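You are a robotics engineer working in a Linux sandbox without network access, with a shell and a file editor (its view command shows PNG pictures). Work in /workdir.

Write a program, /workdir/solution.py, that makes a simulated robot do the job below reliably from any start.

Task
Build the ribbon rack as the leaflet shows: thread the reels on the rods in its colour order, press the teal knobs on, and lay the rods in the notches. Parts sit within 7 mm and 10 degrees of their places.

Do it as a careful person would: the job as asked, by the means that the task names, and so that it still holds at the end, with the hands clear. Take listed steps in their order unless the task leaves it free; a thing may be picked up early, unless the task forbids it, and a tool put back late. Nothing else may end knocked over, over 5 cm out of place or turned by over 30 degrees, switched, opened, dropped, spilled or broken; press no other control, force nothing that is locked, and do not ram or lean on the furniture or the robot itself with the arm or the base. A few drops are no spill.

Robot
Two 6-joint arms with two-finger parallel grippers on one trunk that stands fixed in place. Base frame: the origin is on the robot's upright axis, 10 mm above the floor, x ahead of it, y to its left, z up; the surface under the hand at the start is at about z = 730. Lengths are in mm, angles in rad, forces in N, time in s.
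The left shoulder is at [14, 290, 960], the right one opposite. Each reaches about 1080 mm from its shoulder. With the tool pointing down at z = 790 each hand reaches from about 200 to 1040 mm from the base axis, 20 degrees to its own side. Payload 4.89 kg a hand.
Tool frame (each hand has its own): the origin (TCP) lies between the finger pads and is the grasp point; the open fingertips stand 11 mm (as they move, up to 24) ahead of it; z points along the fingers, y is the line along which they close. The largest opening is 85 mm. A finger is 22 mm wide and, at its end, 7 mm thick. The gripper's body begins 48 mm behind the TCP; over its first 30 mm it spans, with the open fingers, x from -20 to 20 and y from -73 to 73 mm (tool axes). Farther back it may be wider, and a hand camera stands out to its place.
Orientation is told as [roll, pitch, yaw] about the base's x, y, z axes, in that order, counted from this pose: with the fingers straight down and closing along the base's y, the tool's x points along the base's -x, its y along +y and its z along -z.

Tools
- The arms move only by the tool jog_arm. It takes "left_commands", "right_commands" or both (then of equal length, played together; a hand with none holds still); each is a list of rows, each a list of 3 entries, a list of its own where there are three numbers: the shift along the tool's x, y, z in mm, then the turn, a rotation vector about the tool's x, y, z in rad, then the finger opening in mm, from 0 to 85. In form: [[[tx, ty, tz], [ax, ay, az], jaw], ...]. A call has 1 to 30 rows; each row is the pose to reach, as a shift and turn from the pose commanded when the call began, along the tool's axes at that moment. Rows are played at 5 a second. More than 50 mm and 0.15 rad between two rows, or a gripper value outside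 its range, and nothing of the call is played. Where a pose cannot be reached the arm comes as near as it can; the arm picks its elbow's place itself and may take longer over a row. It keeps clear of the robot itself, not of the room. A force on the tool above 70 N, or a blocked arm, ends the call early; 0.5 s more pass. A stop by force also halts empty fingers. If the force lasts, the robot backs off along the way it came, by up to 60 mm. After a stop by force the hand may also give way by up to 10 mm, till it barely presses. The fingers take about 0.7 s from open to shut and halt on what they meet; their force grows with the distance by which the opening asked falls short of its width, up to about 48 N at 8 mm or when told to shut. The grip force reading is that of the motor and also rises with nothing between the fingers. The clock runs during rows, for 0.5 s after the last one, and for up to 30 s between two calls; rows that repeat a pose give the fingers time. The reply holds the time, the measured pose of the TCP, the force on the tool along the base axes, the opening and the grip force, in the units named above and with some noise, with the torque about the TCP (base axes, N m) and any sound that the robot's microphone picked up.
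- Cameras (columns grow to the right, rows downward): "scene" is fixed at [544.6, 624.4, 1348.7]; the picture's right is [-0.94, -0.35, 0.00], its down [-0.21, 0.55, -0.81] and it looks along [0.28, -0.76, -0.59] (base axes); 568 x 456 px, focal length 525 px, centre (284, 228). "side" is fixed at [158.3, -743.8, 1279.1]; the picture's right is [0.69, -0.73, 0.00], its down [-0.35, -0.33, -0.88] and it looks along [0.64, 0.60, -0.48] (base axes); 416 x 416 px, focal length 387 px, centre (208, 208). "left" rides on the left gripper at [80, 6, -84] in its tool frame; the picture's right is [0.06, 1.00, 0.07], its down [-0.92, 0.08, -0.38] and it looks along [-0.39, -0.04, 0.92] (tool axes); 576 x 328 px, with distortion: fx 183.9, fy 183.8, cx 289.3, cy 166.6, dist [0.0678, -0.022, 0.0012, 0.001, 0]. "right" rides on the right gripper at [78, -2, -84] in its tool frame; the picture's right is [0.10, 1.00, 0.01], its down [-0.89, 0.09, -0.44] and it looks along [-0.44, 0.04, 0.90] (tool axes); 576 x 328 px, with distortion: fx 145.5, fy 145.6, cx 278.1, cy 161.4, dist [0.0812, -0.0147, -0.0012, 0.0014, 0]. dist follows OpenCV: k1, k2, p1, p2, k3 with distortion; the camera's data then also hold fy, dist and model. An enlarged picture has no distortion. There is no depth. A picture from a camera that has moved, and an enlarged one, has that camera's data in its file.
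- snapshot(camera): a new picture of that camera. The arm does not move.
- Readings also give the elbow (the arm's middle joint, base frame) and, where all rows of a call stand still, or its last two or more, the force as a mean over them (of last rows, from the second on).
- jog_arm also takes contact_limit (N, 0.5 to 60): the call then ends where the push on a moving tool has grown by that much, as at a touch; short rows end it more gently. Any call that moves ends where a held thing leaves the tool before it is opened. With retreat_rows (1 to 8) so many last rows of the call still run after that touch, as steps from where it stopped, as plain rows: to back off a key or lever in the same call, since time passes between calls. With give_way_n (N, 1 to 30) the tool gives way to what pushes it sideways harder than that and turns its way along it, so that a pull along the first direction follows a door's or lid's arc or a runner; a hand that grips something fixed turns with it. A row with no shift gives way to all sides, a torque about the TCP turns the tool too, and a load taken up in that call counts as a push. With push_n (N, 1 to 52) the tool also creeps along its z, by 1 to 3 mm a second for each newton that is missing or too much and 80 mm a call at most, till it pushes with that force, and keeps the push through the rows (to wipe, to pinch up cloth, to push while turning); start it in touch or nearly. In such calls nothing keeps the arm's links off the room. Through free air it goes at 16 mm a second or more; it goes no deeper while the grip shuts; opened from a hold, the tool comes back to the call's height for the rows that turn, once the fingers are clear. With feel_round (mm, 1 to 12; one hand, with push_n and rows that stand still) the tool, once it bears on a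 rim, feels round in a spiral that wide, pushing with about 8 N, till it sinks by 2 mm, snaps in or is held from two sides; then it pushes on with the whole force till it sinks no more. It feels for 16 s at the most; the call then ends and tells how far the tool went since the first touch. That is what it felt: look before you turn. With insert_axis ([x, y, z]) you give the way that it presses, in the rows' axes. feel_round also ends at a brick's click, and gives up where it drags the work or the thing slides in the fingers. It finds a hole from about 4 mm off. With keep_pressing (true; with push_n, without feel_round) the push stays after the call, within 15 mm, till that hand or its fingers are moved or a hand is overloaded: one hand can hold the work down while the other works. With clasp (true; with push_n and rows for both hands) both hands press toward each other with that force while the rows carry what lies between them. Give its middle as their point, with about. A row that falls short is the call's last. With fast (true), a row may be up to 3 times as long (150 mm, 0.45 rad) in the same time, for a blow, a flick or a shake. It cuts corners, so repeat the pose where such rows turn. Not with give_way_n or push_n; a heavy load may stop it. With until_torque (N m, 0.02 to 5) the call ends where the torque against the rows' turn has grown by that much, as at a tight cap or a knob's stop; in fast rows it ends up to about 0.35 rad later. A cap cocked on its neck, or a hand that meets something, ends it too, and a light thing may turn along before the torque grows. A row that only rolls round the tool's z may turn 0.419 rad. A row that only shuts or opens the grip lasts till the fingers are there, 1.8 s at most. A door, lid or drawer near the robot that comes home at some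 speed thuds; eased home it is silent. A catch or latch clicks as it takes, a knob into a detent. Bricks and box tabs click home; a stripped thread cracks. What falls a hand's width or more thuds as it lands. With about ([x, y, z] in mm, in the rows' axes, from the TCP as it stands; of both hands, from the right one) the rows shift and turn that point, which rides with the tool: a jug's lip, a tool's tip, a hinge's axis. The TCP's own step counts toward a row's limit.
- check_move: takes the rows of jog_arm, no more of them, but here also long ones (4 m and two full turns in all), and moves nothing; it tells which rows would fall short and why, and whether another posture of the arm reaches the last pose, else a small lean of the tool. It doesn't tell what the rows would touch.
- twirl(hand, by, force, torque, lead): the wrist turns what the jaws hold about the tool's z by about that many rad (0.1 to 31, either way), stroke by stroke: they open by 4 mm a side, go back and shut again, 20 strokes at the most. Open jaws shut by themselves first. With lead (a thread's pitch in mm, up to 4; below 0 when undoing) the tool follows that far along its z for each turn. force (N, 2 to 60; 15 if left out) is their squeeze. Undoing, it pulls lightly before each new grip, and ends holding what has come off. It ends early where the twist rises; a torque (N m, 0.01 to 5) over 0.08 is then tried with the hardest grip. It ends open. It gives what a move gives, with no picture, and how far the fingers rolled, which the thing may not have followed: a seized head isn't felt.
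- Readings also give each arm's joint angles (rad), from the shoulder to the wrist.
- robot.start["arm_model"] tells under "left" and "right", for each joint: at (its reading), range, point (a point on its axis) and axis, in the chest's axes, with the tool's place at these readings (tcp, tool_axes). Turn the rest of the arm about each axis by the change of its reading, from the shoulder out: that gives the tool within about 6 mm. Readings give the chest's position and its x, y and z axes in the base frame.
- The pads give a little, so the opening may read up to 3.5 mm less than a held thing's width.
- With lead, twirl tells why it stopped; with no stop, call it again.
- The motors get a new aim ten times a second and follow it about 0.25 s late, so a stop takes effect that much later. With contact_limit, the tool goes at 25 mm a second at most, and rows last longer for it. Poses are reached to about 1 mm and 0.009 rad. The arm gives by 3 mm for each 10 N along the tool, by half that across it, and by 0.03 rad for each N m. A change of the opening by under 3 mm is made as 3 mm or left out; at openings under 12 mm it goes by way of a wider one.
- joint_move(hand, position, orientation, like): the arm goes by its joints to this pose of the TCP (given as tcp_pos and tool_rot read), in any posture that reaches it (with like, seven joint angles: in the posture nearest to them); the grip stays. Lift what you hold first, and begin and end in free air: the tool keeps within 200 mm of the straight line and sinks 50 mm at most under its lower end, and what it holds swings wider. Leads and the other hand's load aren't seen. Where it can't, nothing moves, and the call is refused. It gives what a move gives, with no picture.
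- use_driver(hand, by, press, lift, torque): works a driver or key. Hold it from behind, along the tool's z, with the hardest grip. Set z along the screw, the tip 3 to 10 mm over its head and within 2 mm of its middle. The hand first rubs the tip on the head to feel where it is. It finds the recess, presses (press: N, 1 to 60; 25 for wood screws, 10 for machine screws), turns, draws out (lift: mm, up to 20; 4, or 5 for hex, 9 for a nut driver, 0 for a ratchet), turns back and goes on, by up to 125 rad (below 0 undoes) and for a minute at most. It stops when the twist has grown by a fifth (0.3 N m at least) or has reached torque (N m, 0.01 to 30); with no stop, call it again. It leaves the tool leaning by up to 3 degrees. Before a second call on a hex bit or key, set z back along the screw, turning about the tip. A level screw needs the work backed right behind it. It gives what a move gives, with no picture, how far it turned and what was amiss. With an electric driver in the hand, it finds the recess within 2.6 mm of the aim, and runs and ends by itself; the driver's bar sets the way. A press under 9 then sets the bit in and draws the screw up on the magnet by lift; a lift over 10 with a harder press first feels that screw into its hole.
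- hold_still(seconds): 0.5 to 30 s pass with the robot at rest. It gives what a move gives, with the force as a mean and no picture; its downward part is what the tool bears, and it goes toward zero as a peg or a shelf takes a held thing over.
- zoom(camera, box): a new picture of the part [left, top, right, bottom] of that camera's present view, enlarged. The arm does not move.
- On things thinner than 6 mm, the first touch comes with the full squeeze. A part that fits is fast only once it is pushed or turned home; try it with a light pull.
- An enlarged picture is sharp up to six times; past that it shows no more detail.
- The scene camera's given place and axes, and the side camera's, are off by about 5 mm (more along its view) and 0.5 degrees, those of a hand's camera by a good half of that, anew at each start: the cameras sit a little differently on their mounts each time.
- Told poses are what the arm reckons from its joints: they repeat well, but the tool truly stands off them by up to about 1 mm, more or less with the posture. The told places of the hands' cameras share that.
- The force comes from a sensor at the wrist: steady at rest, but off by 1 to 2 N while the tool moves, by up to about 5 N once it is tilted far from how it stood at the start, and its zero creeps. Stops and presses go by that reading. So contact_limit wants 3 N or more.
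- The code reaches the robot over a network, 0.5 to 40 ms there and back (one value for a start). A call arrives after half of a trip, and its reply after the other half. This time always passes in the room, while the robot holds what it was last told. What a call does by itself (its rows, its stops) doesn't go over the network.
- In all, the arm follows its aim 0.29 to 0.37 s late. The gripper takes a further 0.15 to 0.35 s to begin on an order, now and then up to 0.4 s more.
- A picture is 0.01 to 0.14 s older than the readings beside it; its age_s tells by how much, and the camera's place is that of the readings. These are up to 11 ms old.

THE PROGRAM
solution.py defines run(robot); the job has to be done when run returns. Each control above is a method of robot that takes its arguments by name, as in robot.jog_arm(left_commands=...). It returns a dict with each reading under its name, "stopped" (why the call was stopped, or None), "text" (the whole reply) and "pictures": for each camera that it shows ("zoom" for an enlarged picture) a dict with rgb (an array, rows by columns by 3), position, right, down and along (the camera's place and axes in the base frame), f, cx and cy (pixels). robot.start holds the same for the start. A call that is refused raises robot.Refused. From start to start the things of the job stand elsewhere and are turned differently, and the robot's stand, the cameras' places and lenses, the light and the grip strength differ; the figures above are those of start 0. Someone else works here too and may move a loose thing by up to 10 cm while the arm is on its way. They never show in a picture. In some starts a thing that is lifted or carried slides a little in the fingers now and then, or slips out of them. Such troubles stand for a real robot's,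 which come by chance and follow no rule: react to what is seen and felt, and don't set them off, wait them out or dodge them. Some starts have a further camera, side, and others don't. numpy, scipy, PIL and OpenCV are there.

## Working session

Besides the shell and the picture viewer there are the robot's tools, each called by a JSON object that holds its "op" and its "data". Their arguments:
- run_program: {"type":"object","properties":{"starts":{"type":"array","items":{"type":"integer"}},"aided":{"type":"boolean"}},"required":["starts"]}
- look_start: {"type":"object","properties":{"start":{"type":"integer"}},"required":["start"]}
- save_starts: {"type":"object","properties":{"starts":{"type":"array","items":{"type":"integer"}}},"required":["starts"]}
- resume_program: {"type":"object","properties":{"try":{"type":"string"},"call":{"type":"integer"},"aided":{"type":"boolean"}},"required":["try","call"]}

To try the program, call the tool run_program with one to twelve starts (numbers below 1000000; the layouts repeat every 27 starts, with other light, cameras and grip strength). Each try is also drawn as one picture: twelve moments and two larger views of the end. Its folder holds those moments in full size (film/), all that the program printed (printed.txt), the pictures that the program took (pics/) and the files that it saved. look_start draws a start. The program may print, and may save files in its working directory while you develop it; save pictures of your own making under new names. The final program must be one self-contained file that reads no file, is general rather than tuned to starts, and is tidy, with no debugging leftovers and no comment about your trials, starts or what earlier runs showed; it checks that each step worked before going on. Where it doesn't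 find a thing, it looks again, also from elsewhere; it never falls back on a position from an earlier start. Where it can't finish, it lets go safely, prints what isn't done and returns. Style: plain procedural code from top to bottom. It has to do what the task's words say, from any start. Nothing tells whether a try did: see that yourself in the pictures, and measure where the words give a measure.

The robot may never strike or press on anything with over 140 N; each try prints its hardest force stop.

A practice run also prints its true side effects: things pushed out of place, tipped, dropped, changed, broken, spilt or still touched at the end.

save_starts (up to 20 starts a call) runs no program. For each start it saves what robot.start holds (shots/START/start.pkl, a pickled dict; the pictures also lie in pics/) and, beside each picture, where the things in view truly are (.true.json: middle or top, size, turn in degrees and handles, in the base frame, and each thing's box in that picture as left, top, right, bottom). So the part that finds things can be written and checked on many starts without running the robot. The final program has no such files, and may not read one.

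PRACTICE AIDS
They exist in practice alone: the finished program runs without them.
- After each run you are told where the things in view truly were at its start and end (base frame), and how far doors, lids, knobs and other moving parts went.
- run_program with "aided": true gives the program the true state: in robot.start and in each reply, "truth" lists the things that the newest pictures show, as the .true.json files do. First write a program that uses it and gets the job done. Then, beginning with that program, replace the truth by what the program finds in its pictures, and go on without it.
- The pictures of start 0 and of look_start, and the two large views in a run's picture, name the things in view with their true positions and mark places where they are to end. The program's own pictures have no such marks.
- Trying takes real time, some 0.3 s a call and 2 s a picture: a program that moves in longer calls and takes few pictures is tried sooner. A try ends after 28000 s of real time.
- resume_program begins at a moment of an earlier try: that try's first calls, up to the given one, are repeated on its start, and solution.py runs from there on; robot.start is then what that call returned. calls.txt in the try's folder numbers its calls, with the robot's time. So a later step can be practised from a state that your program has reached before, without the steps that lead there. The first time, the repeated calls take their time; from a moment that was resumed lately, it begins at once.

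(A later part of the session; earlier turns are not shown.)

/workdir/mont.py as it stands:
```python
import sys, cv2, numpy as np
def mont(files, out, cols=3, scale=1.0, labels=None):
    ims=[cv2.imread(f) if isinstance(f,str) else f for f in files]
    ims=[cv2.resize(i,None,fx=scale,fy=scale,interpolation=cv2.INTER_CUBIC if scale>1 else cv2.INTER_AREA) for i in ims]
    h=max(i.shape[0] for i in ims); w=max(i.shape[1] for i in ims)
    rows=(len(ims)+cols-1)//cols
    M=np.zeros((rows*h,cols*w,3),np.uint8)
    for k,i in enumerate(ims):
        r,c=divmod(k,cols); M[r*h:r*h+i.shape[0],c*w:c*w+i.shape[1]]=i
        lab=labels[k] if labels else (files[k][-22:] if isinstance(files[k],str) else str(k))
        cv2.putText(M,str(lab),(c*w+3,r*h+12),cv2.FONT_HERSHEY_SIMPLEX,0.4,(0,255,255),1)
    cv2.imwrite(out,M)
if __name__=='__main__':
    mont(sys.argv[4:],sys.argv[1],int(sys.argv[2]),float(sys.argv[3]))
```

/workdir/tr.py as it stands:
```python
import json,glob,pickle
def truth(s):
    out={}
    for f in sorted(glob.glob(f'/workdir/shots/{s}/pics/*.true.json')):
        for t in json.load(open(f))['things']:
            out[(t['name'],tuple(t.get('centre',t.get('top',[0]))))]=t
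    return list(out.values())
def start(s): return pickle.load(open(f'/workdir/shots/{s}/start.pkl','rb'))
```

```bash
cd /workdir && cat src/e_arm.py src/f_move.py src/g_survey.py
```

```text
# ---------------------------------------------------------------- the arms and the room they need

def tool(hand):
    reading = job["reading"]
    return frame(reading[hand + "_tcp_pos"], tool_axes(*reading[hand + "_tool_rot"]))


def tool_axes(roll, pitch, yaw):
    return Rotation.from_euler("xyz", [roll, pitch, yaw]).as_matrix() @ FINGERS_DOWN


def posture(hand, place, pointing):
    """The arm for tool places and directions: its joints from wrist to elbow, the last axis but one, spare reach."""
    foot = np.array([60.0, 420 * OUTWARD[hand], 960])
    wrist = place - 242 * pointing
    out = (wrist - foot)[..., :2]
    pan = np.arctan2(out[..., 1], out[..., 0]) + OUTWARD[hand] * np.arcsin(np.minimum(134 / length(out), 1))
    across = heading(pan + np.pi / 2)
    bend = np.cross(pointing, across)
    knuckle = wrist - 100 * unit(bend)
    forearm = knuckle + 134 * OUTWARD[hand] * across
    span, along = length(forearm - foot), unit(forearm - foot)
    run = np.clip((span ** 2 + 425 ** 2 - 392 ** 2) / (2 * span), 0, 425)[..., None]
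    elbow = foot + run * along + np.sqrt(425 ** 2 - run ** 2) * np.cross(along, across)
    spare = np.minimum.reduce([815 - span, span - 260, length(out) - 270, 300 * (length(bend) - 0.4),
                               300 * ((unit(bend) * heading(pan)).sum(-1) + 0.1)])
    return np.stack([wrist, knuckle, forearm, elbow], axis=-2), unit(bend), spare


def roll_of(hand, poses):
    """The angle of the last joint."""
    bend = posture(hand, poses[..., :3, 3], poses[..., :3, 2])[1]
    return np.arctan2((poses[..., :3, 0] * np.cross(poses[..., :3, 2], bend)).sum(-1), -(poses[..., :3, 0] * bend).sum(-1))


def pose_with_roll(hand, place, pointing, roll):
    bend = posture(hand, place, pointing)[1]
    x = np.sin(roll) * np.cross(pointing, bend) - np.cos(roll) * bend
    return frame(place, np.column_stack([x, np.cross(pointing, x), pointing]))


def spare_reach(hand, poses):
    return np.minimum(posture(hand, poses[..., :3, 3], poses[..., :3, 2])[2], 200 * (2.95 - np.abs(roll_of(hand, poses))))


def fingertip(opening):
    """How far the fingertips stand ahead of the TCP."""
    return np.sqrt(57.15 ** 2 - (opening / 2 - 5.4) ** 2) - 32.5


def finger_balls(opening):
    """Balls (x, y, z, radius) that fill the fingers and the palm, in the tool's frame."""
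    y, z = opening / 2, fingertip(opening)
    quarter = [(7.5, y + 3.8, z - 3.8, 4), (2.5, y + 3.8, z - 3.8, 4), (4, y + 7.3, z - 12, 7.7), (4, y + 7.3, z - 23, 7.7),
               (4, y + 7.3, z - 34, 7.7), (6, y + 12, z - 47, 11), (5, y + 22, z - 48, 11),
               (0, y / 2 + 44, z / 2 - 65, 10), (0, 62, -80, 12), (11, y / 2 + 10, z / 2 - 62, 9),
               (0, 45, -84, 12), (0, 24, -85, 20), (9, 14, -59, 12), (9, 0, -59, 12)]
    return np.unique([(i * a, j * b, c, r) for a, b, c, r in quarter for i in (-1, 1) for j in (-1, 1)], axis=0)


def arm_balls(hand, poses, opening):
    """Centres and radii of balls that fill the hand, its camera, the wrist and the forearm."""
    camera = carry(job["mount"][hand], -13 * Z)
    balls = np.vstack([finger_balls(opening), (*camera, 20), (55, 0, -116, 16), (-40, 10, -102, 20), (-40, -10, -102, 20),
                       (0, 0, -120, 41), (0, 0, -155, 43), (0, 0, -195, 46)])
    shares = np.array([(1, 0, 0, 0), (0.5, 0.5, 0, 0), (0, 1, 0, 0), (0, 0.5, 0.5, 0)]
                      + [(0, 0, 1 - share, share) for share in np.linspace(0, 1, 6)])
    joints = shares @ posture(hand, poses[..., :3, 3], poses[..., :3, 2])[0]
    centres = balls[:, :3] @ np.swapaxes(poses[..., :3, :3], -1, -2) + poses[..., None, :3, 3]
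    return np.concatenate([centres, joints], axis=-2), np.concatenate([balls[:, 3], np.full(len(shares), 66)])


def placed_things(skip=()):
    return [thing for thing in job["things"] if thing["pose"] is not None and thing["name"] not in skip]


def free_space(centres, radii, skip=()):
    """The gaps, up to 40 mm, between balls and all that is on the table. A floor needs a much smaller gap."""
    points, radii = centres.reshape(-1, 3), np.broadcast_to(radii, centres.shape[:-1]).ravel()
    to_walls = TABLE_HALF_WIDTH - np.abs(carry(inverse(job["bench"]), points)[:, 1])
    gaps = np.minimum(job["clutter"].query(points, distance_upper_bound=106)[0], to_walls) - radii - 6
    gaps = np.minimum(np.minimum(gaps, 40), 8 * (points[:, 2] - job["table"] - radii))
    for thing in placed_things(skip):
        outline = outline_of(thing)
        near = np.maximum(outline.min(0) - 18 * Z - points, points - outline.max(0)).max(1) < gaps + radii
        gaps[near] = np.minimum(gaps[near], (distance_to(thing, points[near]) - radii[near]) * (8 if thing["kind"] == "board" else 1))
    return gaps.reshape(centres.shape[:-1])


def room_for(hand, poses, opening, skip=()):
    """For each pose, the least gap between the arm and the things round it, the resting other arm among them."""
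    centres, radii = arm_balls(hand, poses, opening)
    other = cKDTree(arm_balls(OTHER[hand], rest_pose(OTHER[hand]), 40)[0][-18:])
    return np.minimum(free_space(centres, radii, skip), other.query(centres, distance_upper_bound=190)[0] - 75 - radii).min(-1)


def rest_pose(hand):
    return frame((420, 330 * OUTWARD[hand], 1080), FINGERS_DOWN)


# ---------------------------------------------------------------- moving and looking

def play(paths, **options):
    """Take the hands through lists of poses. Gives the reason if that was cut short."""
    count = max(len(path) for path in paths.values())
    for first in range(0, count, 30):
        rows = {}
        for hand, path in paths.items():
            steps = [inverse(tool(hand)) @ path[min(k, len(path) - 1)] for k in range(first, min(first + 30, count))]
            rows[hand + "_commands"] = [[step[:3, 3].tolist(), turn_vector(step[:3, :3]).tolist(), float(job["opening"][hand])]
                                        for step in steps]
        job["reading"] = job["robot"].jog_arm(**rows, **options)
        if job["reading"]["stopped"]:
            note("  stop", job["reading"]["stopped"][:90])  # dbg
            return job["reading"]["stopped"]
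    return None


def straight(start, end, step=45.0):
    shift, twist = end[:3, 3] - start[:3, 3], turn_vector(end[:3, :3] @ start[:3, :3].T)
    count = int(max(length(shift) / step, length(twist) / 0.14)) + 1
    return [frame(start[:3, 3] + k * shift, turn(k * twist) @ start[:3, :3]) for k in np.arange(1, count + 1) / count]


def sweep(hand, start, end):
    """A straight way on which the wrist stays within its range, passing near upright if the tool's lean changes much."""
    rolls = roll_of(hand, start), roll_of(hand, end)
    count = len(straight(start, end))
    while True:
        path = [pose_with_roll(hand, (1 - k) * start[:3, 3] + k * end[:3, 3], unit((1 - k) * start[:3, 2] + k * end[:3, 2]),
                               (1 - k) * rolls[0] + k * rolls[1]) for k in np.arange(count + 1) / count]
        if count > 120 or all(len(straight(a, b)) == 1 for a, b in zip(path, path[1:])):
            return [pose for a, b in zip(path, path[1:]) for pose in straight(a, b)]
        count += 2


def set_opening(hand, opening):
    job["opening"][hand] = opening
    play({hand: [tool(hand)]})
    return job["reading"][hand + "_width"]


def enlarge(hand, low, high):
    """An enlarged picture between two directions, given as tangents from the camera's axis."""
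    lens = job["lens"][hand]
    size = np.array(lens["rgb"].shape[1::-1])
    corners = np.array([low, high], float)
    spread = np.minimum((corners ** 2).sum(1, keepdims=True), 2.5)
    corners = corners * (1 + lens["dist"][0] * spread + lens["dist"][1] * spread ** 2) * lens["f"] + [lens["cx"], lens["cy"]]
    first = np.clip(corners[0], 0, size - 40)
    box = np.concatenate([first, np.clip(corners[1], first + 40, size)])
    return job["robot"].zoom(camera=hand, box=box.round().astype(int).tolist())["pictures"]["zoom"]


def without_fingers(view):
    camera = inverse(camera_of(view)) @ tool(view["hand"])
    valid = view["valid"].astype(np.uint8)
    for *centre, radius in finger_balls(job["reading"][view["hand"] + "_width"]):
        local = carry(camera, centre)
        if local[2] > 25:
            u, v = local[:2] / local[2] * view["f"] + view["centre"]
            cv2.circle(valid, (int(u), int(v)), int(1.15 * radius / local[2] * view["f"]), 0, -1)
    return dict(view, valid=valid > 0)


def look(hand, point, radius):
    local = carry(inverse(tool(hand) @ job["mount"][hand]), point)
    depth = max(local[2], 30)
    half = radius / depth * np.sqrt(1 + (local[:2] / depth) ** 2)
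    return without_fingers(make_view(hand, enlarge(hand, local[:2] / depth - half, local[:2] / depth + half)))


def look_wide(hand):
    return without_fingers(stitch(hand, [enlarge(hand, (left, top), (right, bottom))
                                         for left, right in ((-1.05, 0.02), (-0.02, 1.05))
                                         for top, bottom in ((-0.9, -0.28), (-0.32, 0.3))]))


# ---------------------------------------------------------------- taking stock

def distinct(found, least):
    """The finds that match at least so well and do not overlap a better one."""
    kept = []
    for thing in sorted(found, key=lambda thing: -thing["match"]):
        if thing["match"] > least and not any(overlaps(thing, other) for other in kept):
            kept.append(thing)
    return kept


def calibrate(views):
    """Correct the told places of the hand cameras until all views agree on where the reels are."""
    marks, sightings = [], []
    for view in views:
        found = [reel for kind in CARD for reel in search(new_thing(kind), [view], [job["table"] + 10], 7)]
        for reel in distinct(found, 0.6):
            top = points_of(reel, 8.8 * Z)
            if all(length(mark - top) > 28 for mark in marks):
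                marks.append(top)
            sightings.append((view, np.argmin(length(marks - top)), project(view, top)))

    def misses(values):
        for hand, fix in zip(HANDS, values[:12].reshape(2, 6)):
            job["camera_fix"][hand] = frame(fix[:3], turn(fix[3:] / 1000))
        places = values[12:].reshape(-1, 3)
        return np.concatenate([project(view, places[k]) - pixel for view, k, pixel in sightings]
                              + [values[:12] / 25, (places - marks).ravel() / 200])

    if len(sightings) < 20:
        raise Trouble("too few reels in sight")
    result = least_squares(misses, np.concatenate([np.zeros(12), np.ravel(marks)]), loss="cauchy", f_scale=0.5, max_nfev=60)
    misses(result.x)
    note("calibrated", len(marks), len(sightings), np.median(np.abs(result.fun[:2 * len(sightings)])), result.x[:12])  # dbg


def measure_kit(views):
    """The size of the kit and the height of the table: roughly from the reels, then exactly from the base."""
    floors = job["table"] + np.array([4, 12, 20])
    reels = distinct([reel for kind in CARD for reel in search(new_thing(kind), views, floors, 4)], 0.45)
    reels = [fit(reel, views, tilt=0.2, grow=0.05) for reel in reels[:6]]
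    if not reels:
        raise Trouble("no reel is in sight")
    job["scale"] = np.median([reel["size"][0] for reel in reels])
    floor = np.median([reel["pose"][2, 3] for reel in reels]) - 8.8 * job["scale"]
    base = fit(search(new_thing("base"), views, [floor - 8, floor], 4)[0], views, grow=0.05)
    if base["match"] < 0.55:
        raise Trouble("the base is not in sight")
    job.update(scale=base["size"][0], table=base["pose"][2, 3] - 18 * base["size"][0])
    note("kit", job["scale"] * 1000, job["table"], base["match"])  # dbg


def colour_gap(found, thing):
    return length(found["tint"] - tint(COLOURS[thing["colour"]])) if "colour" in thing else 0.0


def find_alike(things, views):
    """Give poses to things of one shape: reels by their colours, the others by how well they match."""
    model, found = things[0], []
    floors = [job["table"]] if model["kind"] in ("board", "leaflet") else [job["table"], job["table"] + 8]
    for fallen in (False, True):
        if len(distinct(found, 0.7)) < len(things):
            for size in np.arange(0.91, 1.1, 0.045) if model["kind"] == "leaflet" else [job["scale"]]:
                tried = search(dict(model, size=np.full(3, size)), views, floors, len(things) + 3, fallen)
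                found += [other for other in tried if -5 < outline_of(other)[:, 2].min() - job["table"] < 24]
    found = distinct(found, 0.45 if model["kind"] in ("board", "leaflet") else 0.58)
    costs = np.array([[3 * colour_gap(other, thing) ** 2 - other["match"] for thing in things] for other in found])
    for i, j in zip(*linear_sum_assignment(costs.reshape(len(found), len(things)))):
        if colour_gap(found[i], things[j]) < 0.3:
            things[j].update({key: found[i][key] for key in ("pose", "size", "match", "tint") if key in found[i]})


def take_stock(views):
    """Find again all that is loose."""
    loose = [thing for thing in job["things"] if not thing.get("stays")]
    for thing in loose:
        thing["pose"] = None
    for _, alike in itertools.groupby(loose, key=lambda thing: id(thing["shape"])):
        alike = list(alike)
        find_alike(alike, views)
        if alike[0]["kind"] in ("side", "rod"):
            views = [without(view, alike) for view in views]
    note("stock", [(t["name"], None if t["pose"] is None else round(float(t["match"]), 2)) for t in loose])  # dbg


def list_kit():
    things = [dict(new_thing(kind), name=name) for kind, name in (
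        ("base", "base"), ("board", "first board"), ("board", "second board"), ("leaflet", "leaflet"),
        ("side", "first side"), ("side", "second side"))]
    things += [dict(new_thing("rod"), name=f"{kind} rod", reels=[], knob=None) for kind in CARD]
    things += [dict(new_thing(kind), name=f"{colour} {kind} reel", colour=colour) for kind in CARD for colour in COLOURS]
    return things + [dict(new_thing("knob"), name=name) for name in ("first knob", "second knob")]


def part(name):
    return next(thing for thing in job["things"] if thing["name"] == name)


def find_bench():
    """The frame of the work place: in the middle between the boards, with x toward the leaflet's back."""
    middle = (middle_of(part("first board")) + middle_of(part("second board"))) / 2
    left = -part("leaflet")["pose"][:3, 0]
    job["bench"] = frame(middle, np.column_stack([np.cross(left, Z), left, Z]))


def depth_points(hand, pictures):
    """Points in space on which two stereo pairs agree, from three pictures taken along the camera's rows."""
    view = make_view(hand, pictures[0])
    first = cv2.cvtColor(view["rgb"], cv2.COLOR_RGB2GRAY)
    pixels = np.stack(np.indices(first.shape)[::-1], axis=-1).astype(float)
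    sight = rays(view, pixels)
    matcher = cv2.StereoSGBM_create(0, 96, 5, P1=200, P2=1200, uniquenessRatio=12, speckleWindowSize=60, speckleRange=1)
    nearness = []
    for picture in pictures[1:]:
        other = dict(view, told=told_camera(picture))
        there = project(other, camera_of(other)[:3, 3] + 1000 * sight).astype(np.float32)
        second = cv2.remap(cv2.cvtColor(picture["rgb"], cv2.COLOR_RGB2GRAY), there, None, cv2.INTER_LINEAR)
        baseline = (inverse(camera_of(view)) @ camera_of(other))[0, 3]
        way = 1 if baseline > 0 else -1
        pair = [np.pad(image[:, ::way], ((0, 0), (96, 0))) for image in (first, second)]
        nearness.append(matcher.compute(*pair)[:, 96:][:, ::way] / 16 / view["f"] / max(abs(baseline), 1))
    rough, fine = nearness
    sure = (fine > 1 / 800) & (np.abs(rough - fine) < 0.06 * fine)
    sure = ndimage.binary_opening(sure, np.ones((5, 5))) & (cv2.blur(np.abs(cv2.Sobel(first, cv2.CV_32F, 1, 0)), (3, 3)) > 14)
    return camera_of(view)[:3, 3] + sight[sure] / fine[sure][:, None]


def map_clutter(points):
    """Keep the points of whatever else stands on the table, and fill in the room under them."""
    height = points[:, 2] - job["table"]
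    cells, counts = np.unique(np.round(points[(height > 30) & (height < 320) & (points[:, 0] > 350)] / 12), axis=0, return_counts=True)
    points = 12 * cells[counts > 5]
    for thing in job["things"]:
        if thing["pose"] is not None:
            beneath = np.minimum(points, [np.inf, np.inf, job["table"] + 4]) if thing["kind"] == "board" else points
            points = points[distance_to(thing, beneath) > (5 if thing["kind"] == "board" else 40)]
    points = points[cKDTree(points).query_ball_point(points, 26, return_length=True) > 5]
    filled = np.vstack([points - fall * Z for fall in range(0, 320, 12)])
    job["clutter"] = cKDTree(np.unique(filled[filled[:, 2] > job["table"]], axis=0))
```

```bash
cd /workdir && cat src/h_plan.py m_survey.py dev.py t9.py
```

```text
# ---------------------------------------------------------------- choosing grips, places and ways

def lean_of(thing):
    return np.degrees(np.arccos(np.clip(thing["pose"][2, 2], -1, 1)))


def spun(thing, pose):
    """All poses in which a thing looks the same, the first with its y axis level."""
    if thing["kind"] == "side":
        return [pose]
    first = np.arctan2(pose[2, 1], pose[2, 0]) if abs(pose[2, 2]) < 0.999 else -np.arctan2(pose[1, 0], pose[0, 0])
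    return [pose @ frame(axes=turn((first + angle) * Z)) for angle in np.arange(24) * np.pi / 12]


def new_grip(thing, point, width, degrees, beyond, cost, aside=0.0, facing=np.eye(3)):
    """The tool's pose on a thing: leaning so from its axis, with the fingertips so far beyond the gripped point."""
    width *= thing["size"][0]
    axes = facing @ turn(np.radians(degrees) * Y) @ FINGERS_DOWN
    return {"tool": frame(thing["size"] * point, axes) @ frame((aside, 0, beyond - fingertip(width))),
            "width": width, "opening": width + 17, "cost": cost}


def shallow_grip(thing, point, width, degrees, depth, cost, facing=np.eye(3)):
    """A grip whose lowest finger corner reaches only so far under the gripped point."""
    aside = np.clip(degrees / 3, -7, 7)
    beyond = (depth - (11 - abs(aside)) * np.sin(np.radians(abs(degrees)))) / np.cos(np.radians(degrees))
    return new_grip(thing, point, width, degrees, beyond, cost, aside, facing)


def grips_on(thing):
    kind = thing["kind"]
    if kind in CARD:
        width = 2 * thing["shape"]["drums"][0][0]
        grips = [shallow_grip(thing, 0 * Z, width, a, 6, abs(a) / 12) for a in (0, 12, -12, 24, -24, 36, -36)]
        grips += [new_grip(thing, 0 * Z, width, a, 9, 6) for a in (50, -50)]
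    elif kind == "side":
        grips = [new_grip(thing, (lean * 1.1, y, z), 8, a, 10, abs(y) / 25 + abs(a) / 15 + abs(lean),
                          facing=turn(np.radians(lean) * Y) @ turn(way * np.pi / 2 * Z))
                 for y, z in ((6, 50), (-16, 46), (36, 52), (58, 62), (-57, 42)) for a in (0, 20, -20)
                 for lean in (0, 4, -4) for way in (1, -1)]
    elif kind == "knob":
        grips = [new_grip(thing, 22 * Z, 32, a, 10 - abs(a) / 12, abs(a) / 12) for a in (0, 15, -15, 30, -30, 45, -45, 60, -60)]
        grips += [shallow_grip(thing, 21 * Z, 32, a, 4.3, 6, turn(np.pi * X)) for a in (35, -35, 48, -48)]
    elif thing["reels"]:
        middle = (COLLAR + REEL * max(len(thing["reels"]) // 2, 0.5)) * Z
        grips = [new_grip(thing, middle, 2 * thing["reels"][0]["shape"]["drums"][0][0], a, 11, abs(abs(a) - 62) / 15 + (a < 0))
                 for a in (45, -45, 55, -55, 65, -65, 75, -75, 85, -85)]
    else:
        grips = [new_grip(thing, 125 * Z, 10, a, 18, abs(a) / 12) for a in (0, 15, -15, 30, -30)]
        grips += [new_grip(thing, z * Z, 10, a, beyond, 4 + abs(z - 55) / 30 - beyond / 4, np.sign(a) * -5)
                  for z in (55, 75, 100) for a in (40, -40, 52, -52, 64, -64) for beyond in (1, 5)]
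    fitting = []
    for grip in sorted(grips, key=lambda grip: grip["cost"]):
        centres, radii = arm_balls("left", grip["tool"], grip["opening"])
        if (distance_to(dict(thing, pose=np.eye(4)), centres) - radii)[:-10].min() > 3:
            fitting.append(grip)
    return fitting


def easiest(hand, poses, opening, skip):
    """The cost of coming straight down to the best of these tool poses, and its index."""
    poses = np.array(poses)
    spare = np.minimum(spare_reach(hand, poses), spare_reach(hand, frame(25 * Z) @ poses))
    usable = np.nonzero((spare > 0) & (poses[:, 2, 2] < -0.05))[0]
    gaps = np.full(len(poses), 40.0)
    for lifts in ([0], [15, 35, 60, 90, 125]):
        if len(usable):
            raised = np.array([frame(lift * Z) @ poses[usable] for lift in lifts])
            gaps[usable] = np.minimum(gaps[usable], room_for(hand, raised, opening, skip).min(0))
            usable = usable[gaps[usable] > 1]
    if not len(usable):
        return np.inf, None
    poses = poses[usable]
    costs = (40 / np.minimum(gaps[usable], 20) - 2 + 10 / (spare[usable] + 5) + 0.12 * np.abs(roll_of(hand, poses))
             + 1 + poses[:, 2, 2] + np.maximum(-OUTWARD[hand] * poses[:, 1, 3], 0) / 500)
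    return costs.min(), usable[costs.argmin()]


def plan_move(thing, goals, skip=(), ignore=()):
    """The hand and the tool's pose on the thing with which it is best taken to one of the goals, or None."""
    best, starts = {"cost": np.inf}, spun(thing, thing["pose"])
    ends = [pose for goal in goals for pose in spun(thing, goal)]
    if 40 < lean_of(thing) < 140:
        starts = starts[::12]
    for grip, hand in itertools.product(grips_on(thing), HANDS):
        if grip["cost"] + 0.7 > best["cost"]:
            break
        taking, index = easiest(hand, starts @ grip["tool"], grip["opening"], [thing["name"], *ignore])
        if grip["cost"] + taking < best["cost"]:
            cost = grip["cost"] + taking + easiest(hand, ends @ grip["tool"], grip["opening"] - 5, [thing["name"], *skip])[0]
            if cost < best["cost"]:
                best = dict(grip, hand=hand, cost=cost, tool=inverse(thing["pose"]) @ starts[index] @ grip["tool"])
    return best if "hand" in best else None


def standing_places(thing, points):
    """The floor under these points, and how good a place each is to stand a thing on and work at it with either hand."""
    points = points * [1, 1, 0] + job["table"] * Z
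    on_bench = carry(inverse(job["bench"]), points)
    merit = np.minimum(on_bench[:, 0] + 40, 0) / 50 + np.minimum(job["clutter"].query(points + 40 * Z)[0], 170) / 30
    level = on_bench[:, 0] > -140
    for other in placed_things([thing["name"]]):
        if other["kind"] == "board":
            u, v, _ = own_points(other, points).T
            inside = -corner_distance(np.abs(u) - 121, np.abs(v + 40.5) - 163.5)
            points[inside > 0, 2] = other["pose"][2, 3]
            level &= (np.abs(inside) > 26) & (np.hypot(u, v) > 50) & (corner_distance(np.abs(u) - 40, np.abs(v - 80) - 14) > 28)
    near, far = np.full(len(points), 75.0), np.full(len(points), 160.0)
    for other in placed_things([thing["name"]]):
        if other["kind"] != "board":
            gaps = cKDTree(outline_of(other)[:, :2]).query(points[:, :2])[0] * (distance_to(other, points + 9 * Z) > 0)
            near = np.minimum(near, gaps)
            far = np.minimum(far, gaps + {"rod": 0, "side": 30, "base": 45, "leaflet": 0}.get(other["kind"], 999))
    spare = np.min([posture(hand, points + 230 * Z, -Z)[2] for hand in HANDS], axis=0)
    merit += near / 12 + far / 22 + np.minimum(spare, 60) / 20 - np.abs(points[:, 1]) / 300
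    return points, np.where(level & (near > 30), merit, -np.inf)


def free_places(thing, count=1):
    """The best places to stand a thing on, well apart, each with its merit."""
    points, merit = standing_places(thing, np.array(list(itertools.product(range(440, 860, 8), range(-360, 361, 8), [0.0]))))
    places = []
    while len(places) < count and np.isfinite(merit.max()):
        places.append((points[merit.argmax()], merit.max()))
        merit = np.where(length(points - places[-1][0]) > 70, merit, -np.inf)
    if not places:
        raise Trouble(f"there is no free place for the {thing['name']}")
    return places


def within_reach(hand, pose):
    """The pose, drawn in toward the arm's foot if it is too far out."""
    inward = unit((np.array([60, 420 * OUTWARD[hand], 0]) - pose[:3, 3]) * [1, 1, 0])
    drawn = (shifted(pose, pull * inward) for pull in range(0, 200, 4))
    return next((near for near in drawn if posture(hand, near[:3, 3], near[:3, 2])[2] > 0), pose)


def load_points(hand, poses):
    """Points on the fingertips and on what they hold, for these tool poses."""
    points = np.array(rectangle(-11, 11, -45, 45, 24), float)
    if hand in job["held"]:
        points = np.vstack([points, outline_of(dict(job["held"][hand]["thing"], pose=job["held"][hand]["pose"]))[::3]])
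    return points @ np.swapaxes(poses[..., :3, :3], -1, -2) + poses[..., None, :3, 3]


def overhead(hand, pose, height=195):
    """The pose, raised until the fingers and their load are so high over the table."""
    lowest = min(load_points(hand, pose)[:, 2].min(), (pose @ job["mount"][hand])[2, 3] - 25)
    return within_reach(hand, shifted(pose, max(job["table"] + height - lowest, 0) * Z))


def way_to(hand, goal):
    """Up, across and down to a pose, no higher than there is need to."""
    start, ways = tool(hand), []
    for height, upright in itertools.product((195, 245, 300, 350), (False, True)):
        corners = [overhead(hand, start, height), overhead(hand, goal, height)]
        if upright:
            middle = within_reach(hand, frame((corners[0] + corners[1])[:3, 3] / 2, FINGERS_DOWN))[:3, 3]
            corners.insert(1, pose_with_roll(hand, middle, -Z, np.mean(roll_of(hand, np.array(corners)))))
        across = np.array([pose for a, b in zip(corners, corners[1:]) for pose in sweep(hand, a, b)])
        gaps = np.minimum(room_for(hand, across, max(job["opening"][hand], 50)), free_space(load_points(hand, across), 0).min(-1) + 10)
        ways.append((min(gaps.min(), 25 + 3 * (spare_reach(hand, across).min() + 3)), corners, list(across)))
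        if ways[-1][0] >= 25:
            break
    gap, corners, across = max(ways, key=lambda way: way[0])
    if gap < 3:
        raise Trouble("the arm finds no free way")
    return straight(start, corners[0]) + across + straight(corners[-1], goal)

def run(robot):
    job.update(robot=robot, reading=robot.start, lens=robot.start["pictures"], opening={h:85 for h in HANDS}, camera_fix={h:np.eye(4) for h in HANDS})
    job["mount"] = {h: inverse(tool(h)) @ told_camera(job["lens"][h]) for h in HANDS}
    views=[];trios=[]
    play({h: straight(tool(h), shifted(tool(h), (1080-tool(h)[2,3])*Z)) for h in HANDS})
    for x,y,apart,pitch,yaw in ((540,140,300,0,0),(540,-140,300,0,0),(790,-140,300,-0.25,0),(790,140,300,-0.25,0),(690,0,300,0,-1.9),(690,0,300,-0.45,0),(690,0,300,0,1.9),(580,0,170,-1.3,0)):
        goals={h:frame((x,y+apart*OUTWARD[h],1070),tool_axes(0,pitch,yaw)) for h in HANDS}
        play({h:sweep(h,tool(h),goals[h])+[goals[h]] for h in HANDS})
        views+=[look_wide(h) for h in HANDS]
        if y:
            tr={h:[] for h in HANDS}
            for step in (0,20,30):
                if step: play({h:2*[shifted(tool(h),-np.sign(y)*step*(tool(h)@job["mount"][h])[:3,0])] for h in HANDS})
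                for h in HANDS: tr[h].append(enlarge(h,(-1.2,-0.75),(1.2,0.6)))
            trios+=list(tr.items())
    dump('survey',dict(views=[{k:v for k,v in w.items() if k not in('tree','pixels','angles')} for w in views],trios=trios,mount=job['mount'],reading={k:v for k,v in job['reading'].items()}))
import glob,pickle,json,time,sys
for _f in sorted(glob.glob('/workdir/src/[a-y]_*.py')): exec(compile(open(_f).read(),_f,'exec'))
from mont import mont
from tr import truth,start
np.set_printoptions(precision=2,suppress=True,linewidth=200)
job.update(camera_fix={h:np.eye(4) for h in HANDS},scale=0.96,table=732.,things=[])
def note(*a): print(*[round(float(x), 2) if isinstance(x, (float, np.floating)) else x for x in a])
def dump(*a): pass
def draw(view,things=(),mag=1,edges=False,crop=None):
    im=np.clip(view['rgb'],0,255).astype(np.uint8)[:,:,::-1].copy()
    im=cv2.resize(im,None,fx=mag,fy=mag,interpolation=cv2.INTER_CUBIC)
    def dot(px,c):
        for u,v in np.round((px+0.5)*mag-0.5).astype(int):
            if 0<=v<im.shape[0] and 0<=u<im.shape[1]: im[v,u]=c
    if edges: dot(view['pixels'],(0,255,0))
    for t in things:
        if t['pose'] is None: continue
        p,w=visible_edges(dict(t,shape=dict(t['shape'],pitch=t['shape']['pitch']/3)),view); dot(project(view,points_of(t,p)),(255,0,0))
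    if crop is not None:
        c=(project(view,crop[0])+0.5)*mag; im=cv2.getRectSubPix(im,(crop[1],crop[1]),(float(round(c[0]))+.5,float(round(c[1]))+.5))
    return im
def revive(v):
    T=v['told']; w=make_view(v['hand'],dict(rgb=v['rgb'],f=v['f'],cx=v['centre'][0]+.5,cy=v['centre'][1]+.5,position=T[:3,3],right=T[:3,0],down=T[:3,1],along=T[:3,2]),ndimage.binary_dilation(v['valid'],iterations=3))
    return dict(w,valid=v['valid'])
def load_survey(s):
    f=sorted(glob.glob(f'/workdir/runs/*_start{s}/survey.pkl'))[-1]
    D=pickle.load(open(f,'rb'))
    job.update(camera_fix={h:np.eye(4) for h in HANDS},scale=0.96,table=732.,things=[])
    if isinstance(D,list): return dict(views=[stitch(h,d[h]) for d in D for h in HANDS],trios=[])
    D['views']=[revive(v) for v in D['views']]; job['mount']=D['mount']; job['reading']=D['reading']
    return D
def nearest_truth(s,t):
    m=middle_of(t); b=min(truth(s),key=lambda q:length(np.array(q['centre'])-m)); d=length(np.array(b['centre'])-m)
    return f"{t['match']:.2f}:{b['name'].split()[-1][:2]}{d:.0f}" if d<30 else f"{t['match']:.2f}@{m[0]:.0f},{m[1]:.0f},{m[2]:.0f}"
from dev import *
def show(tag,x,goals,skip=()):
    t=time.time(); p=plan_move(x,goals,skip)
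    if p is None: out.append(f'{tag}:NONE'); return
    T=x['pose']@p['tool']
    if p['cost']>2.5 or tag.startswith('lay'): out.append(f"{tag}:{p['hand'][0]}{p['cost']:.1f}/a{np.degrees(np.arccos(np.clip(-p['tool'][2,2],-1,1)))*np.sign(-p['tool'][2,0]):.0f}/{time.time()-t:.0f}s")
    return p
for s in map(int,sys.argv[1:]):
    job.update(pickle.load(open(f'v/job{s}.pkl','rb')),held={}); out=[]; t0=time.time()
    find_bench(); base=part('base'); rods=[t for t in job['things'] if t['kind']=='rod']
    for r in rods:
        r.update(reels=[],knob=None); P=free_places(r,3); here=standing_places(r,r['pose'][None,:3,3])[1][0]
        out.append(f"[{here:.1f} {P[0][1]:.1f} {P[0][0][:2]}]")
        if lean_of(r)>3 or here<P[0][1]-2:
            show('rod',r,[frame(P[0][0])]); r['pose']=frame(P[0][0])
    for n,slot in zip(('first side','second side'),SLOTS):
        g=base['pose']@frame(base['size']*slot); show('side',part(n),[g]); part(n)['pose']=g
    for kind,r,k in zip(CARD,rods,('first knob','second knob')):
        for c in COLOURS:
            x=part(f'{c} {kind} reel'); show(c+kind[0],x,[r['pose']@frame(95*Z)],[r['name']]); x['pose']=None; r['reels'].append(x); r['shape']=rod_shape(r['reels'],None)
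    for kind,r,k in zip(CARD,rods,('first knob','second knob')):
        k=part(k)
        if lean_of(k)>140:
            P=free_places(k,1); G=[frame(P[0][0]+16*Z,turn(a*Z)@turn(np.pi/2*Y)) for a in np.arange(8)*np.pi/4]; show('flip',k,G); k['pose']=G[4]
        show('knob',k,[r['pose']@frame(135*Z)],[r['name']]); k['pose']=None; r['shape']=rod_shape(r['reels'],True)
    for kind,r in zip(CARD,rods):
        g=base['pose']@frame(base['size']*NOTCHES[kind],turn(np.pi/2*Y)); show('lay',r,[g]); r['pose']=g
    print(s,round(time.time()-t0),' '.join(out))
```

View /workdir/start0/pics/000_scene.png

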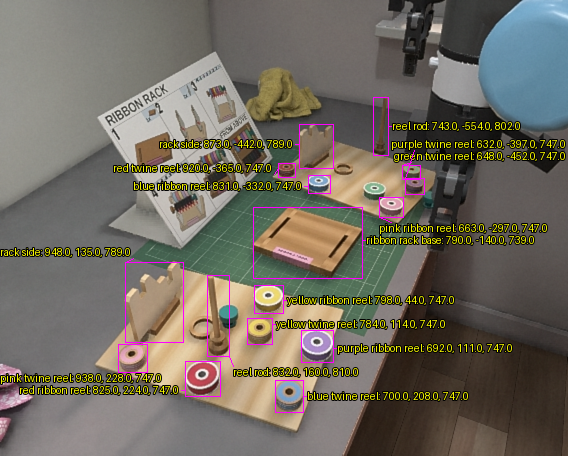

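```bash
cd /workdir && ls runs runs/* | head -150; cat mont.py tr.py t4.py t8.py; ls v
```

```text
runs:
003_start0
004_start0
005_start0
005_start17
005_start3
005_start7
006_start0
007_start0
008_start13
008_start14
008_start2
008_start9
009_start13
009_start14
009_start17
009_start2
009_start23
009_start3

runs/003_start0:
calls.txt
film
film.png
pics
printed.txt
solution.py

runs/004_start0:
calls.txt
film
film.png
pics
printed.txt
solution.py

runs/005_start0:
calls.txt
film
film.png
pics
printed.txt
solution.py
survey.pkl

runs/005_start17:
calls.txt
film
film.png
pics
printed.txt
solution.py
survey.pkl

runs/005_start3:
calls.txt
film
film.png
pics
printed.txt
solution.py
survey.pkl

runs/005_start7:
calls.txt
film
film.png
pics
printed.txt
solution.py
survey.pkl

runs/006_start0:
calls.txt
close.pkl
film
film.png
pics
printed.txt
solution.py

runs/007_start0:
calls.txt
close.pkl
film
film.png
pics
printed.txt
solution.py

runs/008_start13:
calls.txt
film
film.png
pics
printed.txt
solution.py
survey.pkl

runs/008_start14:
calls.txt
film
film.png
pics
printed.txt
solution.py
survey.pkl

runs/008_start2:
calls.txt
film
film.png
pics
printed.txt
solution.py
survey.pkl

runs/008_start9:
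calls.txt
film
film.png
pics
printed.txt
solution.py
survey.pkl

runs/009_start13:
calls.txt
film
film.png
pics
printed.txt
solution.py
survey.pkl

runs/009_start14:
calls.txt
film
film.png
pics
printed.txt
solution.py
survey.pkl

runs/009_start17:
calls.txt
film
film.png
pics
printed.txt
import sys, cv2, numpy as np
def mont(files, out, cols=3, scale=1.0, labels=None):
    ims=[cv2.imread(f) if isinstance(f,str) else f for f in files]
    ims=[cv2.resize(i,None,fx=scale,fy=scale,interpolation=cv2.INTER_CUBIC if scale>1 else cv2.INTER_AREA) for i in ims]
    h=max(i.shape[0] for i in ims); w=max(i.shape[1] for i in ims)
    rows=(len(ims)+cols-1)//cols
    M=np.zeros((rows*h,cols*w,3),np.uint8)
    for k,i in enumerate(ims):
        r,c=divmod(k,cols); M[r*h:r*h+i.shape[0],c*w:c*w+i.shape[1]]=i
        lab=labels[k] if labels else (files[k][-22:] if isinstance(files[k],str) else str(k))
        cv2.putText(M,str(lab),(c*w+3,r*h+12),cv2.FONT_HERSHEY_SIMPLEX,0.4,(0,255,255),1)
    cv2.imwrite(out,M)
if __name__=='__main__':
    mont(sys.argv[4:],sys.argv[1],int(sys.argv[2]),float(sys.argv[3]))
import json,glob,pickle
def truth(s):
    out={}
    for f in sorted(glob.glob(f'/workdir/shots/{s}/pics/*.true.json')):
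        for t in json.load(open(f))['things']:
            out[(t['name'],tuple(t.get('centre',t.get('top',[0]))))]=t
    return list(out.values())
def start(s): return pickle.load(open(f'/workdir/shots/{s}/start.pkl','rb'))
from dev import *
job['camera_fix']=pickle.load(open('fix0.pkl','rb'))
def rect(v,o,a,b,ra,rb,k,g=10):
    A,B=np.meshgrid(np.arange(ra[0],ra[1],1/k),np.arange(rb[1],rb[0],-1/k))
    px=project(v,np.array(o)+(A[...,None]*a+B[...,None]*b)).astype(np.float32)
    im=cv2.remap(np.clip(v['rgb'],0,255).astype(np.uint8),px[...,0],px[...,1],cv2.INTER_CUBIC)[:,:,::-1].copy()
    for x in range(ra[0],ra[1],g): im[::3,int((x-ra[0])*k)]=(0,0,255) if x%(5*g)==0 else (255,255,0)
    for y in range(rb[1],rb[0],-g): im[int((rb[1]-y)*k),::3]=(0,0,255) if y%(5*g)==0 else (255,255,0)
    return im
if __name__=='__main__':
    D=pickle.load(open('runs/007_start0/close.pkl','rb'))
    ims=[]
    for i in (0,1,3):
        h,p,T,w=D['g'][i]; T=T['left']; v=make_view(h,p)
        ims.append(rect(v,T[:3,3],T[:3,0 if i==0 else 1],Z,(-70,120) if i==0 else (-90,90),(-30,170),3))
    cv2.imwrite('v/a.png',np.hstack(ims))
    d=start(0)
    def tri(obs):
        A=np.zeros((3,3));b=np.zeros(3)
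        for c,(u,v) in obs:
            r=unit(np.array(c['along'])+np.array(c['right'])*(u-c['cx'])/c['f']+np.array(c['down'])*(v-c['cy'])/c['f']); M=np.eye(3)-np.outer(r,r); A+=M; b+=M@c['position']
        return np.linalg.solve(A,b)
    z=json.load(open('runs/003_start0/pics/011_zoom.json')); s=d['pictures']['scene']; k=1728/1676
    P=[tri([(z,((a-1117.3)*k,(b-1327.2)*k)),(s,c)]) for (a,b),c in (((1452,1429),(182,247)),((1424,1599),(97,117)),((1169,1581),(215,51)),((1175,1382),(273,160)))]
    print(np.array(P),length(np.diff(P+P[:1],axis=0)))
from dev import *
for s in map(int,sys.argv[1:]):
    D=load_survey(s); V=D['views']; t=time.time()
    calibrate(V); measure_kit(V); job['things']=list_kit(); 
    _n=note; note=lambda *a:0
    import dev; dev.note=note
    take_stock(V); dev.note=_n; note=_n
    print(s,round(time.time()-t),' '.join(x['kind'][:2]+(':None' if x['pose'] is None else '%d'%(100*x['match'])) for x in job['things']))
    T={x['name']:x for x in truth(s)}
    for x in job['things']:
        if x['name'] in T and x['pose'] is not None and length(x['pose'][:3,3]-T[x['name']]['centre'])>4: print('  WRONG',x['name'],x['pose'][:3,3],T[x['name']]['centre'])
    P=np.vstack([depth_points(h,p) for h,p in D['trios']]+[np.zeros((0,3))]); map_clutter(P)
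    pickle.dump(dict(job,P=P),open(f'v/job{s}.pkl','wb'))
a.png
b.png
c.png
fix0.pkl
fix13.pkl
fix14.pkl
fix17.pkl
fix2.pkl
fix23.pkl
fix3.pkl
fix7.pkl
fix9.pkl
job0.pkl
job13.pkl
job14.pkl
job17.pkl
job2.pkl
job23.pkl
job3.pkl
job7.pkl
job9.pkl
o1.txt
o2.txt
```

```bash
cd /workdir && sed -n '/^def run/,$p' runs/007_start0/solution.py | head -120; tail -40 runs/007_start0/printed.txt | cut -c1-260
```

```text
def run(robot):
    init(robot); out={}; job.update(camera_fix={k:np.array(v) for k,v in FIX.items()},scale=0.96)
    np.set_printoptions(precision=2,suppress=True)
    def shot(n,h,c,r):
        p=zoom_at(h,c,r); out.setdefault(n,[]).append((h,p,{k:frame(*pose(k)) for k in HANDS},S['r']['left_width'])); pickle.dump(out,open('close.pkl','wb')); return make_view(h,p)
    def go(h,p,R):
        move(h,p,R); move(h,p,R)
    move2({'left':((600,150,950),rot_of([0,0,0])),'right':((600,-200,1030),rot_of([0,-0.95,1.57]))},extra=2)
    shot('g','right',[600,150,1040],130)
    move('left',(600,150,950),rot_of([0,0,1.57]),extra=2)
    for w in (85,55,30,0):
        grip('left',w); rep('w','left'); shot('g','right',[600,150,1000],85)
    grip('left',70)
    move2({'left':((600,400,980),rot_of([0,0,0])),'right':((700,-300,980),rot_of([0,0,0]))})
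    h='right'; side=frame([873.35,-442.6,751.04],turn(Z*np.radians(-15)))
    grip(h,35); R=rot_of([0,0,np.radians(75)]); p=carry(side,[0,5,64])
    move(h,p+[0,0,120],R); move(h,p+[0,0,60],R); v=shot('side',h,carry(side,[0,0,30]),70); side,q,_=fit(SHAPES['side'],side,[v],[3,3,.1,0,0,.05,0]); print(q,side[:3,3])
    R=side[:3,:3]@rot_of([0,0,np.pi/2]); p=carry(side,[0,5,64]); go(h,p,R); grip(h,0); rep('grip',h)
    move(h,p+[0,0,30],R,step=8); rep('lift',h); move(h,p+[0,0,80],R,extra=2)
    held=inverse(frame(p,R))@side
    T=frame(*pose(h))@held; v=shot('held',h,carry(T,[0,0,20]),70); shot('tab',h,carry(T,[0,-40,-8]),15)
    T2,q,_=fit(SHAPES['side'],T,[v],[2,2,2,.03,.03,.03,0]); d=inverse(T)@T2; print('inhand',q,d[:3,3],turn_vector(d[:3,:3])*57)
    base=frame([789.86,-139.59,747.27],turn(Z*np.radians(172)))
    G=base@frame([65*.96,0,60])@inverse(held); move(h,p+[0,0,80],rot_of([0,0,0])); move(h,G[:3,3],G[:3,:3],extra=2)
    move('left',(600,0,900),rot_of([0,-0.7,-0.7]),extra=2); shot('tab','left',carry(base,[62,0,55]),35); shot('tab','left',carry(base,[62,-38,52]),12); move('left',(600,400,980),rot_of([0,0,0]))
    v=shot('held',h,base[:3,3],90); base,q,_=fit(SHAPES['base'],base,[v],[3,3,.1,0,0,.05,0]); print('base',q,base[:3,3])
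    G=base@frame([65*.96,0,0])@inverse(held); go(h,G[:3,3]+[0,0,18],G[:3,:3]); print(G[:3,3]); rep('above',h)
    move(h,G[:3,3]-[0,0,1],G[:3,:3],step=2,contact_limit=6); rep('down',h)
    S['r']=robot.jog_arm(right_commands=[[[0,0,0],[0,0,0],0]]*5,push_n=20,feel_round=3); rep('feel',h)
    S['r']=robot.jog_arm(right_commands=[[[0,0,0],[0,0,0],0]]*5,push_n=40); rep('push',h)
    grip(h,35); rep('open',h); move(h,G[:3,3]+[0,0,100],G[:3,:3],extra=2); shot('held',h,base[:3,3],90)
    rod=np.array([742.3,-554,730]); R=rot_of([0,0,0]); move(h,[720,-300,930],R)
    for c,w,yaw in (([831,-332],66,0),([663,-297],66,-1.0),([632,-397],56,-1.3)):
        R=rot_of([0,0,yaw]); S['jaw'][h]=w; move(h,c+[930],R); move(h,c+[800],R); go(h,c+[763.5],R); grip(h,0); rep('grip',h); move(h,c+[920],R); rep('up',h)
        go(h,rod+[0,0,175],R); shot('reel',h,rod+[0,0,155],40)
        move(h,rod+[0,0,104],R,step=5,contact_limit=4); rep('thread',h); grip(h,w); rep('open',h); move(h,rod+[0,0,200],R,extra=2); shot('reel',h,rod+[0,0,70],70)
    move(h,[742,-554,1000],R); move(h,[600,-350,1000],rot_of([0,0,0]))
    h='left'; c=[838.5,108.8]; R=rot_of([0,0,1.4]); S['jaw'][h]=46; move(h,c+[950],R); move(h,[838.5,90,930],R)
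    R=turn(X*0.35)@R; p=np.array(c+[759])-R[:,2]*12; move(h,p-R[:,2]*130,R); move(h,p,R,step=15); move(h,p,R); grip(h,0); rep('grip',h); move(h,p-R[:,2]*180,R); rep('up',h)
    p=p+[832-c[0],160-c[1],144]; move(h,p+[0,0,25],R); go(h,p+[0,0,5],R)
    v=shot('knob',h,[832,160,890],30); K,q,_=fit(SHAPES['knob'],frame([832,160,887]),[v],[3,3,.3,0,0,0,0]); print('knob',q,K[:3,3])
    v=shot('knob',h,[832,160,800],70); Rd,q,_=fit(SHAPES['rod'],frame([832,160,738]),[v],[3,3,.3,0,0,0,0]); print('rod',q,Rd[:3,3]); print(p)
    move(h,p-[0,0,14],R,step=2,contact_limit=4); rep('down',h)
    for n in (8,16,24,32,42,52):
        S['r']=robot.jog_arm(left_commands=[[[0,0,0],[0,0,0],0]]*4,push_n=n,insert_axis=(R.T@-Z).tolist()); rep('push%d'%n,h)
    grip(h,50); rep('open',h); move(h,p+[0,0,40],R,extra=2); v=shot('knob',h,[832,160,880],30)
    K,q,_=fit(SHAPES['knob'],frame([832,160,872]),[v],[.5,.5,5,0,0,0,0]); print('knob',q,K[:3,3])
0.9774436090225563 [ 873.19 -442.54  751.04]
grip 26.0 [874.0, -437.9, 814.9] [-0.2, 0.3, -0.1] 7.6 48.1 None []
lift 27.4 [874.2, -437.9, 845.4] [-0.5, -0.1, -0.5] 7.6 47.6 None []
inhand 0.9016393442622951 [-0.03  0.27 -0.04] [-0.15 -0.08 -0.07]
base 0.8095238095238095 [ 790.17 -139.56  747.24]
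[ 727.68 -135.88  811.24]
above 42.6 [728.2, -135.6, 829.3] [0.0, -0.3, -0.2] 7.6 47.5 None []
down 45.2 [727.7, -135.5, 810.7] [-0.1, 0.0, 1.3] 7.6 47.8 None []
feel 62.6 [730.7, -136.2, 809.9] [-2.4, 1.0, 9.0] 7.6 48.3 None ['the right tool went since the first touch: [2.7, -0.6, -0.6]']
push 64.2 [731.1, -136.5, 809.9] [-8.8, -2.1, 39.5] 7.6 48.3 None []
open 66.5 [731.2, -136.5, 810.2] [0.2, 0.8, 0.1] 35.6 0.0 None []
grip 77.6 [831.6, -332.4, 763.7] [0.5, 0.1, 0.0] 47.6 47.2 None []
up 79.0 [831.1, -331.5, 919.9] [-0.4, -0.3, -0.6] 47.6 47.5 None []
thread 85.4 [742.9, -553.8, 833.3] [-0.1, 0.4, 0.4] 47.6 47.6 None []
open 86.8 [742.8, -553.8, 833.3] [-0.1, 0.5, 0.5] 66.4 0.0 None []
grip 95.6 [662.9, -297.0, 763.1] [0.4, -0.2, 0.6] 46.0 47.4 None []
up 97.0 [663.0, -297.1, 920.2] [0.2, 0.6, -0.6] 46.0 47.0 None []
thread 105.1 [742.1, -553.5, 833.7] [0.1, 0.4, 0.3] 46.0 47.0 None []
open 106.5 [742.0, -553.8, 833.6] [0.0, 0.3, 0.0] 66.4 0.0 None []
grip 115.2 [637.1, -398.5, 779.0] [-3.2, -0.4, 6.0] 0.0 37.7 stopped in row 1 (right hand): the force on the tool passed its limit at 81 N (the readings are from after the stop); the commanded pose is now the measured one ['stops so far: 1, the hardest at 81 N
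stopped stopped in row 3 (right hand): the held thing left the tool; the commanded pose is now the measured one
up 116.2 [634.1, -397.0, 849.5] [0.2, 0.3, -0.2] 0.0 36.9 stopped in row 3 (right hand): the held thing left the tool; the commanded pose is now the measured one ['stops so far: 1, the hardest at 81 N', 'stopped in row 3 (right hand): the held thing left the t
stopped stopped in row 4 (right hand): the force on the tool changed by as much as was asked; the commanded pose now lies on the row's line, as far along as the tool got
thread 120.0 [742.8, -553.6, 898.0] [-0.1, 0.4, 1.4] 0.0 37.2 stopped in row 4 (right hand): the force on the tool changed by as much as was asked; the commanded pose now lies on the row's line, as far along as the tool got ['stops so far: 1, the hardest at 81
open 121.6 [742.7, -553.7, 897.9] [0.4, 0.0, 0.0] 56.0 0.0 None ['stops so far: 1, the hardest at 81 N']
grip 136.1 [838.9, 104.4, 770.2] [-0.4, -0.5, 0.7] 30.4 48.1 None ['stops so far: 1, the hardest at 81 N']
up 137.6 [836.7, 46.9, 928.3] [-0.5, -0.4, 0.2] 30.4 47.8 None ['left hand out of reach, approached as far as the arm can: row 4 (row 4: joint 3 at its end (1 is at the shoulder); short by 12.0 mm and 0.0 rad)', 'stops so far: 1, the hardest at 81 N']
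knob 0.8235294117647058 [831.37 158.88 886.9 ]
rod 0.8814432989690721 [831.29 159.35 738.02]
[832.   155.89 914.27]
stopped stopped in row 10 (left hand): the force on the tool changed by as much as was asked; the commanded pose now lies on the row's line, as far along as the tool got
down 143.2 [832.5, 155.9, 905.2] [-0.4, -1.2, 2.2] 30.4 47.6 stopped in row 10 (left hand): the force on the tool changed by as much as was asked; the commanded pose now lies on the row's line, as far along as the tool got ['stops so far: 1, the hardest at 81 
push8 144.6 [832.5, 156.3, 904.8] [-0.9, -1.2, 8.1] 30.4 48.0 None ['stops so far: 1, the hardest at 81 N']
push16 146.1 [832.7, 155.9, 903.7] [-1.5, -1.4, 15.4] 30.4 48.1 None ['heard: snap', 'stops so far: 1, the hardest at 81 N']
push24 147.5 [833.0, 155.5, 903.3] [-0.9, -0.8, 23.9] 30.4 47.9 None ['stops so far: 1, the hardest at 81 N']
push32 148.9 [833.7, 155.4, 903.2] [-1.1, -1.0, 30.8] 30.4 48.5 None ['stops so far: 1, the hardest at 81 N']
push42 150.3 [834.2, 154.9, 902.7] [-1.3, 0.1, 40.9] 30.4 47.8 None ['stops so far: 1, the hardest at 81 N']
push52 151.8 [834.6, 155.1, 893.3] [-1.0, -0.5, 41.8] 30.0 47.7 None ['stops so far: 1, the hardest at 81 N']
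open 154.0 [835.0, 155.4, 893.8] [-0.2, -1.5, 1.3] 50.0 0.0 None ['stops so far: 1, the hardest at 81 N']
knob 0.940677966101695 [832.8  160.06 870.93]
```

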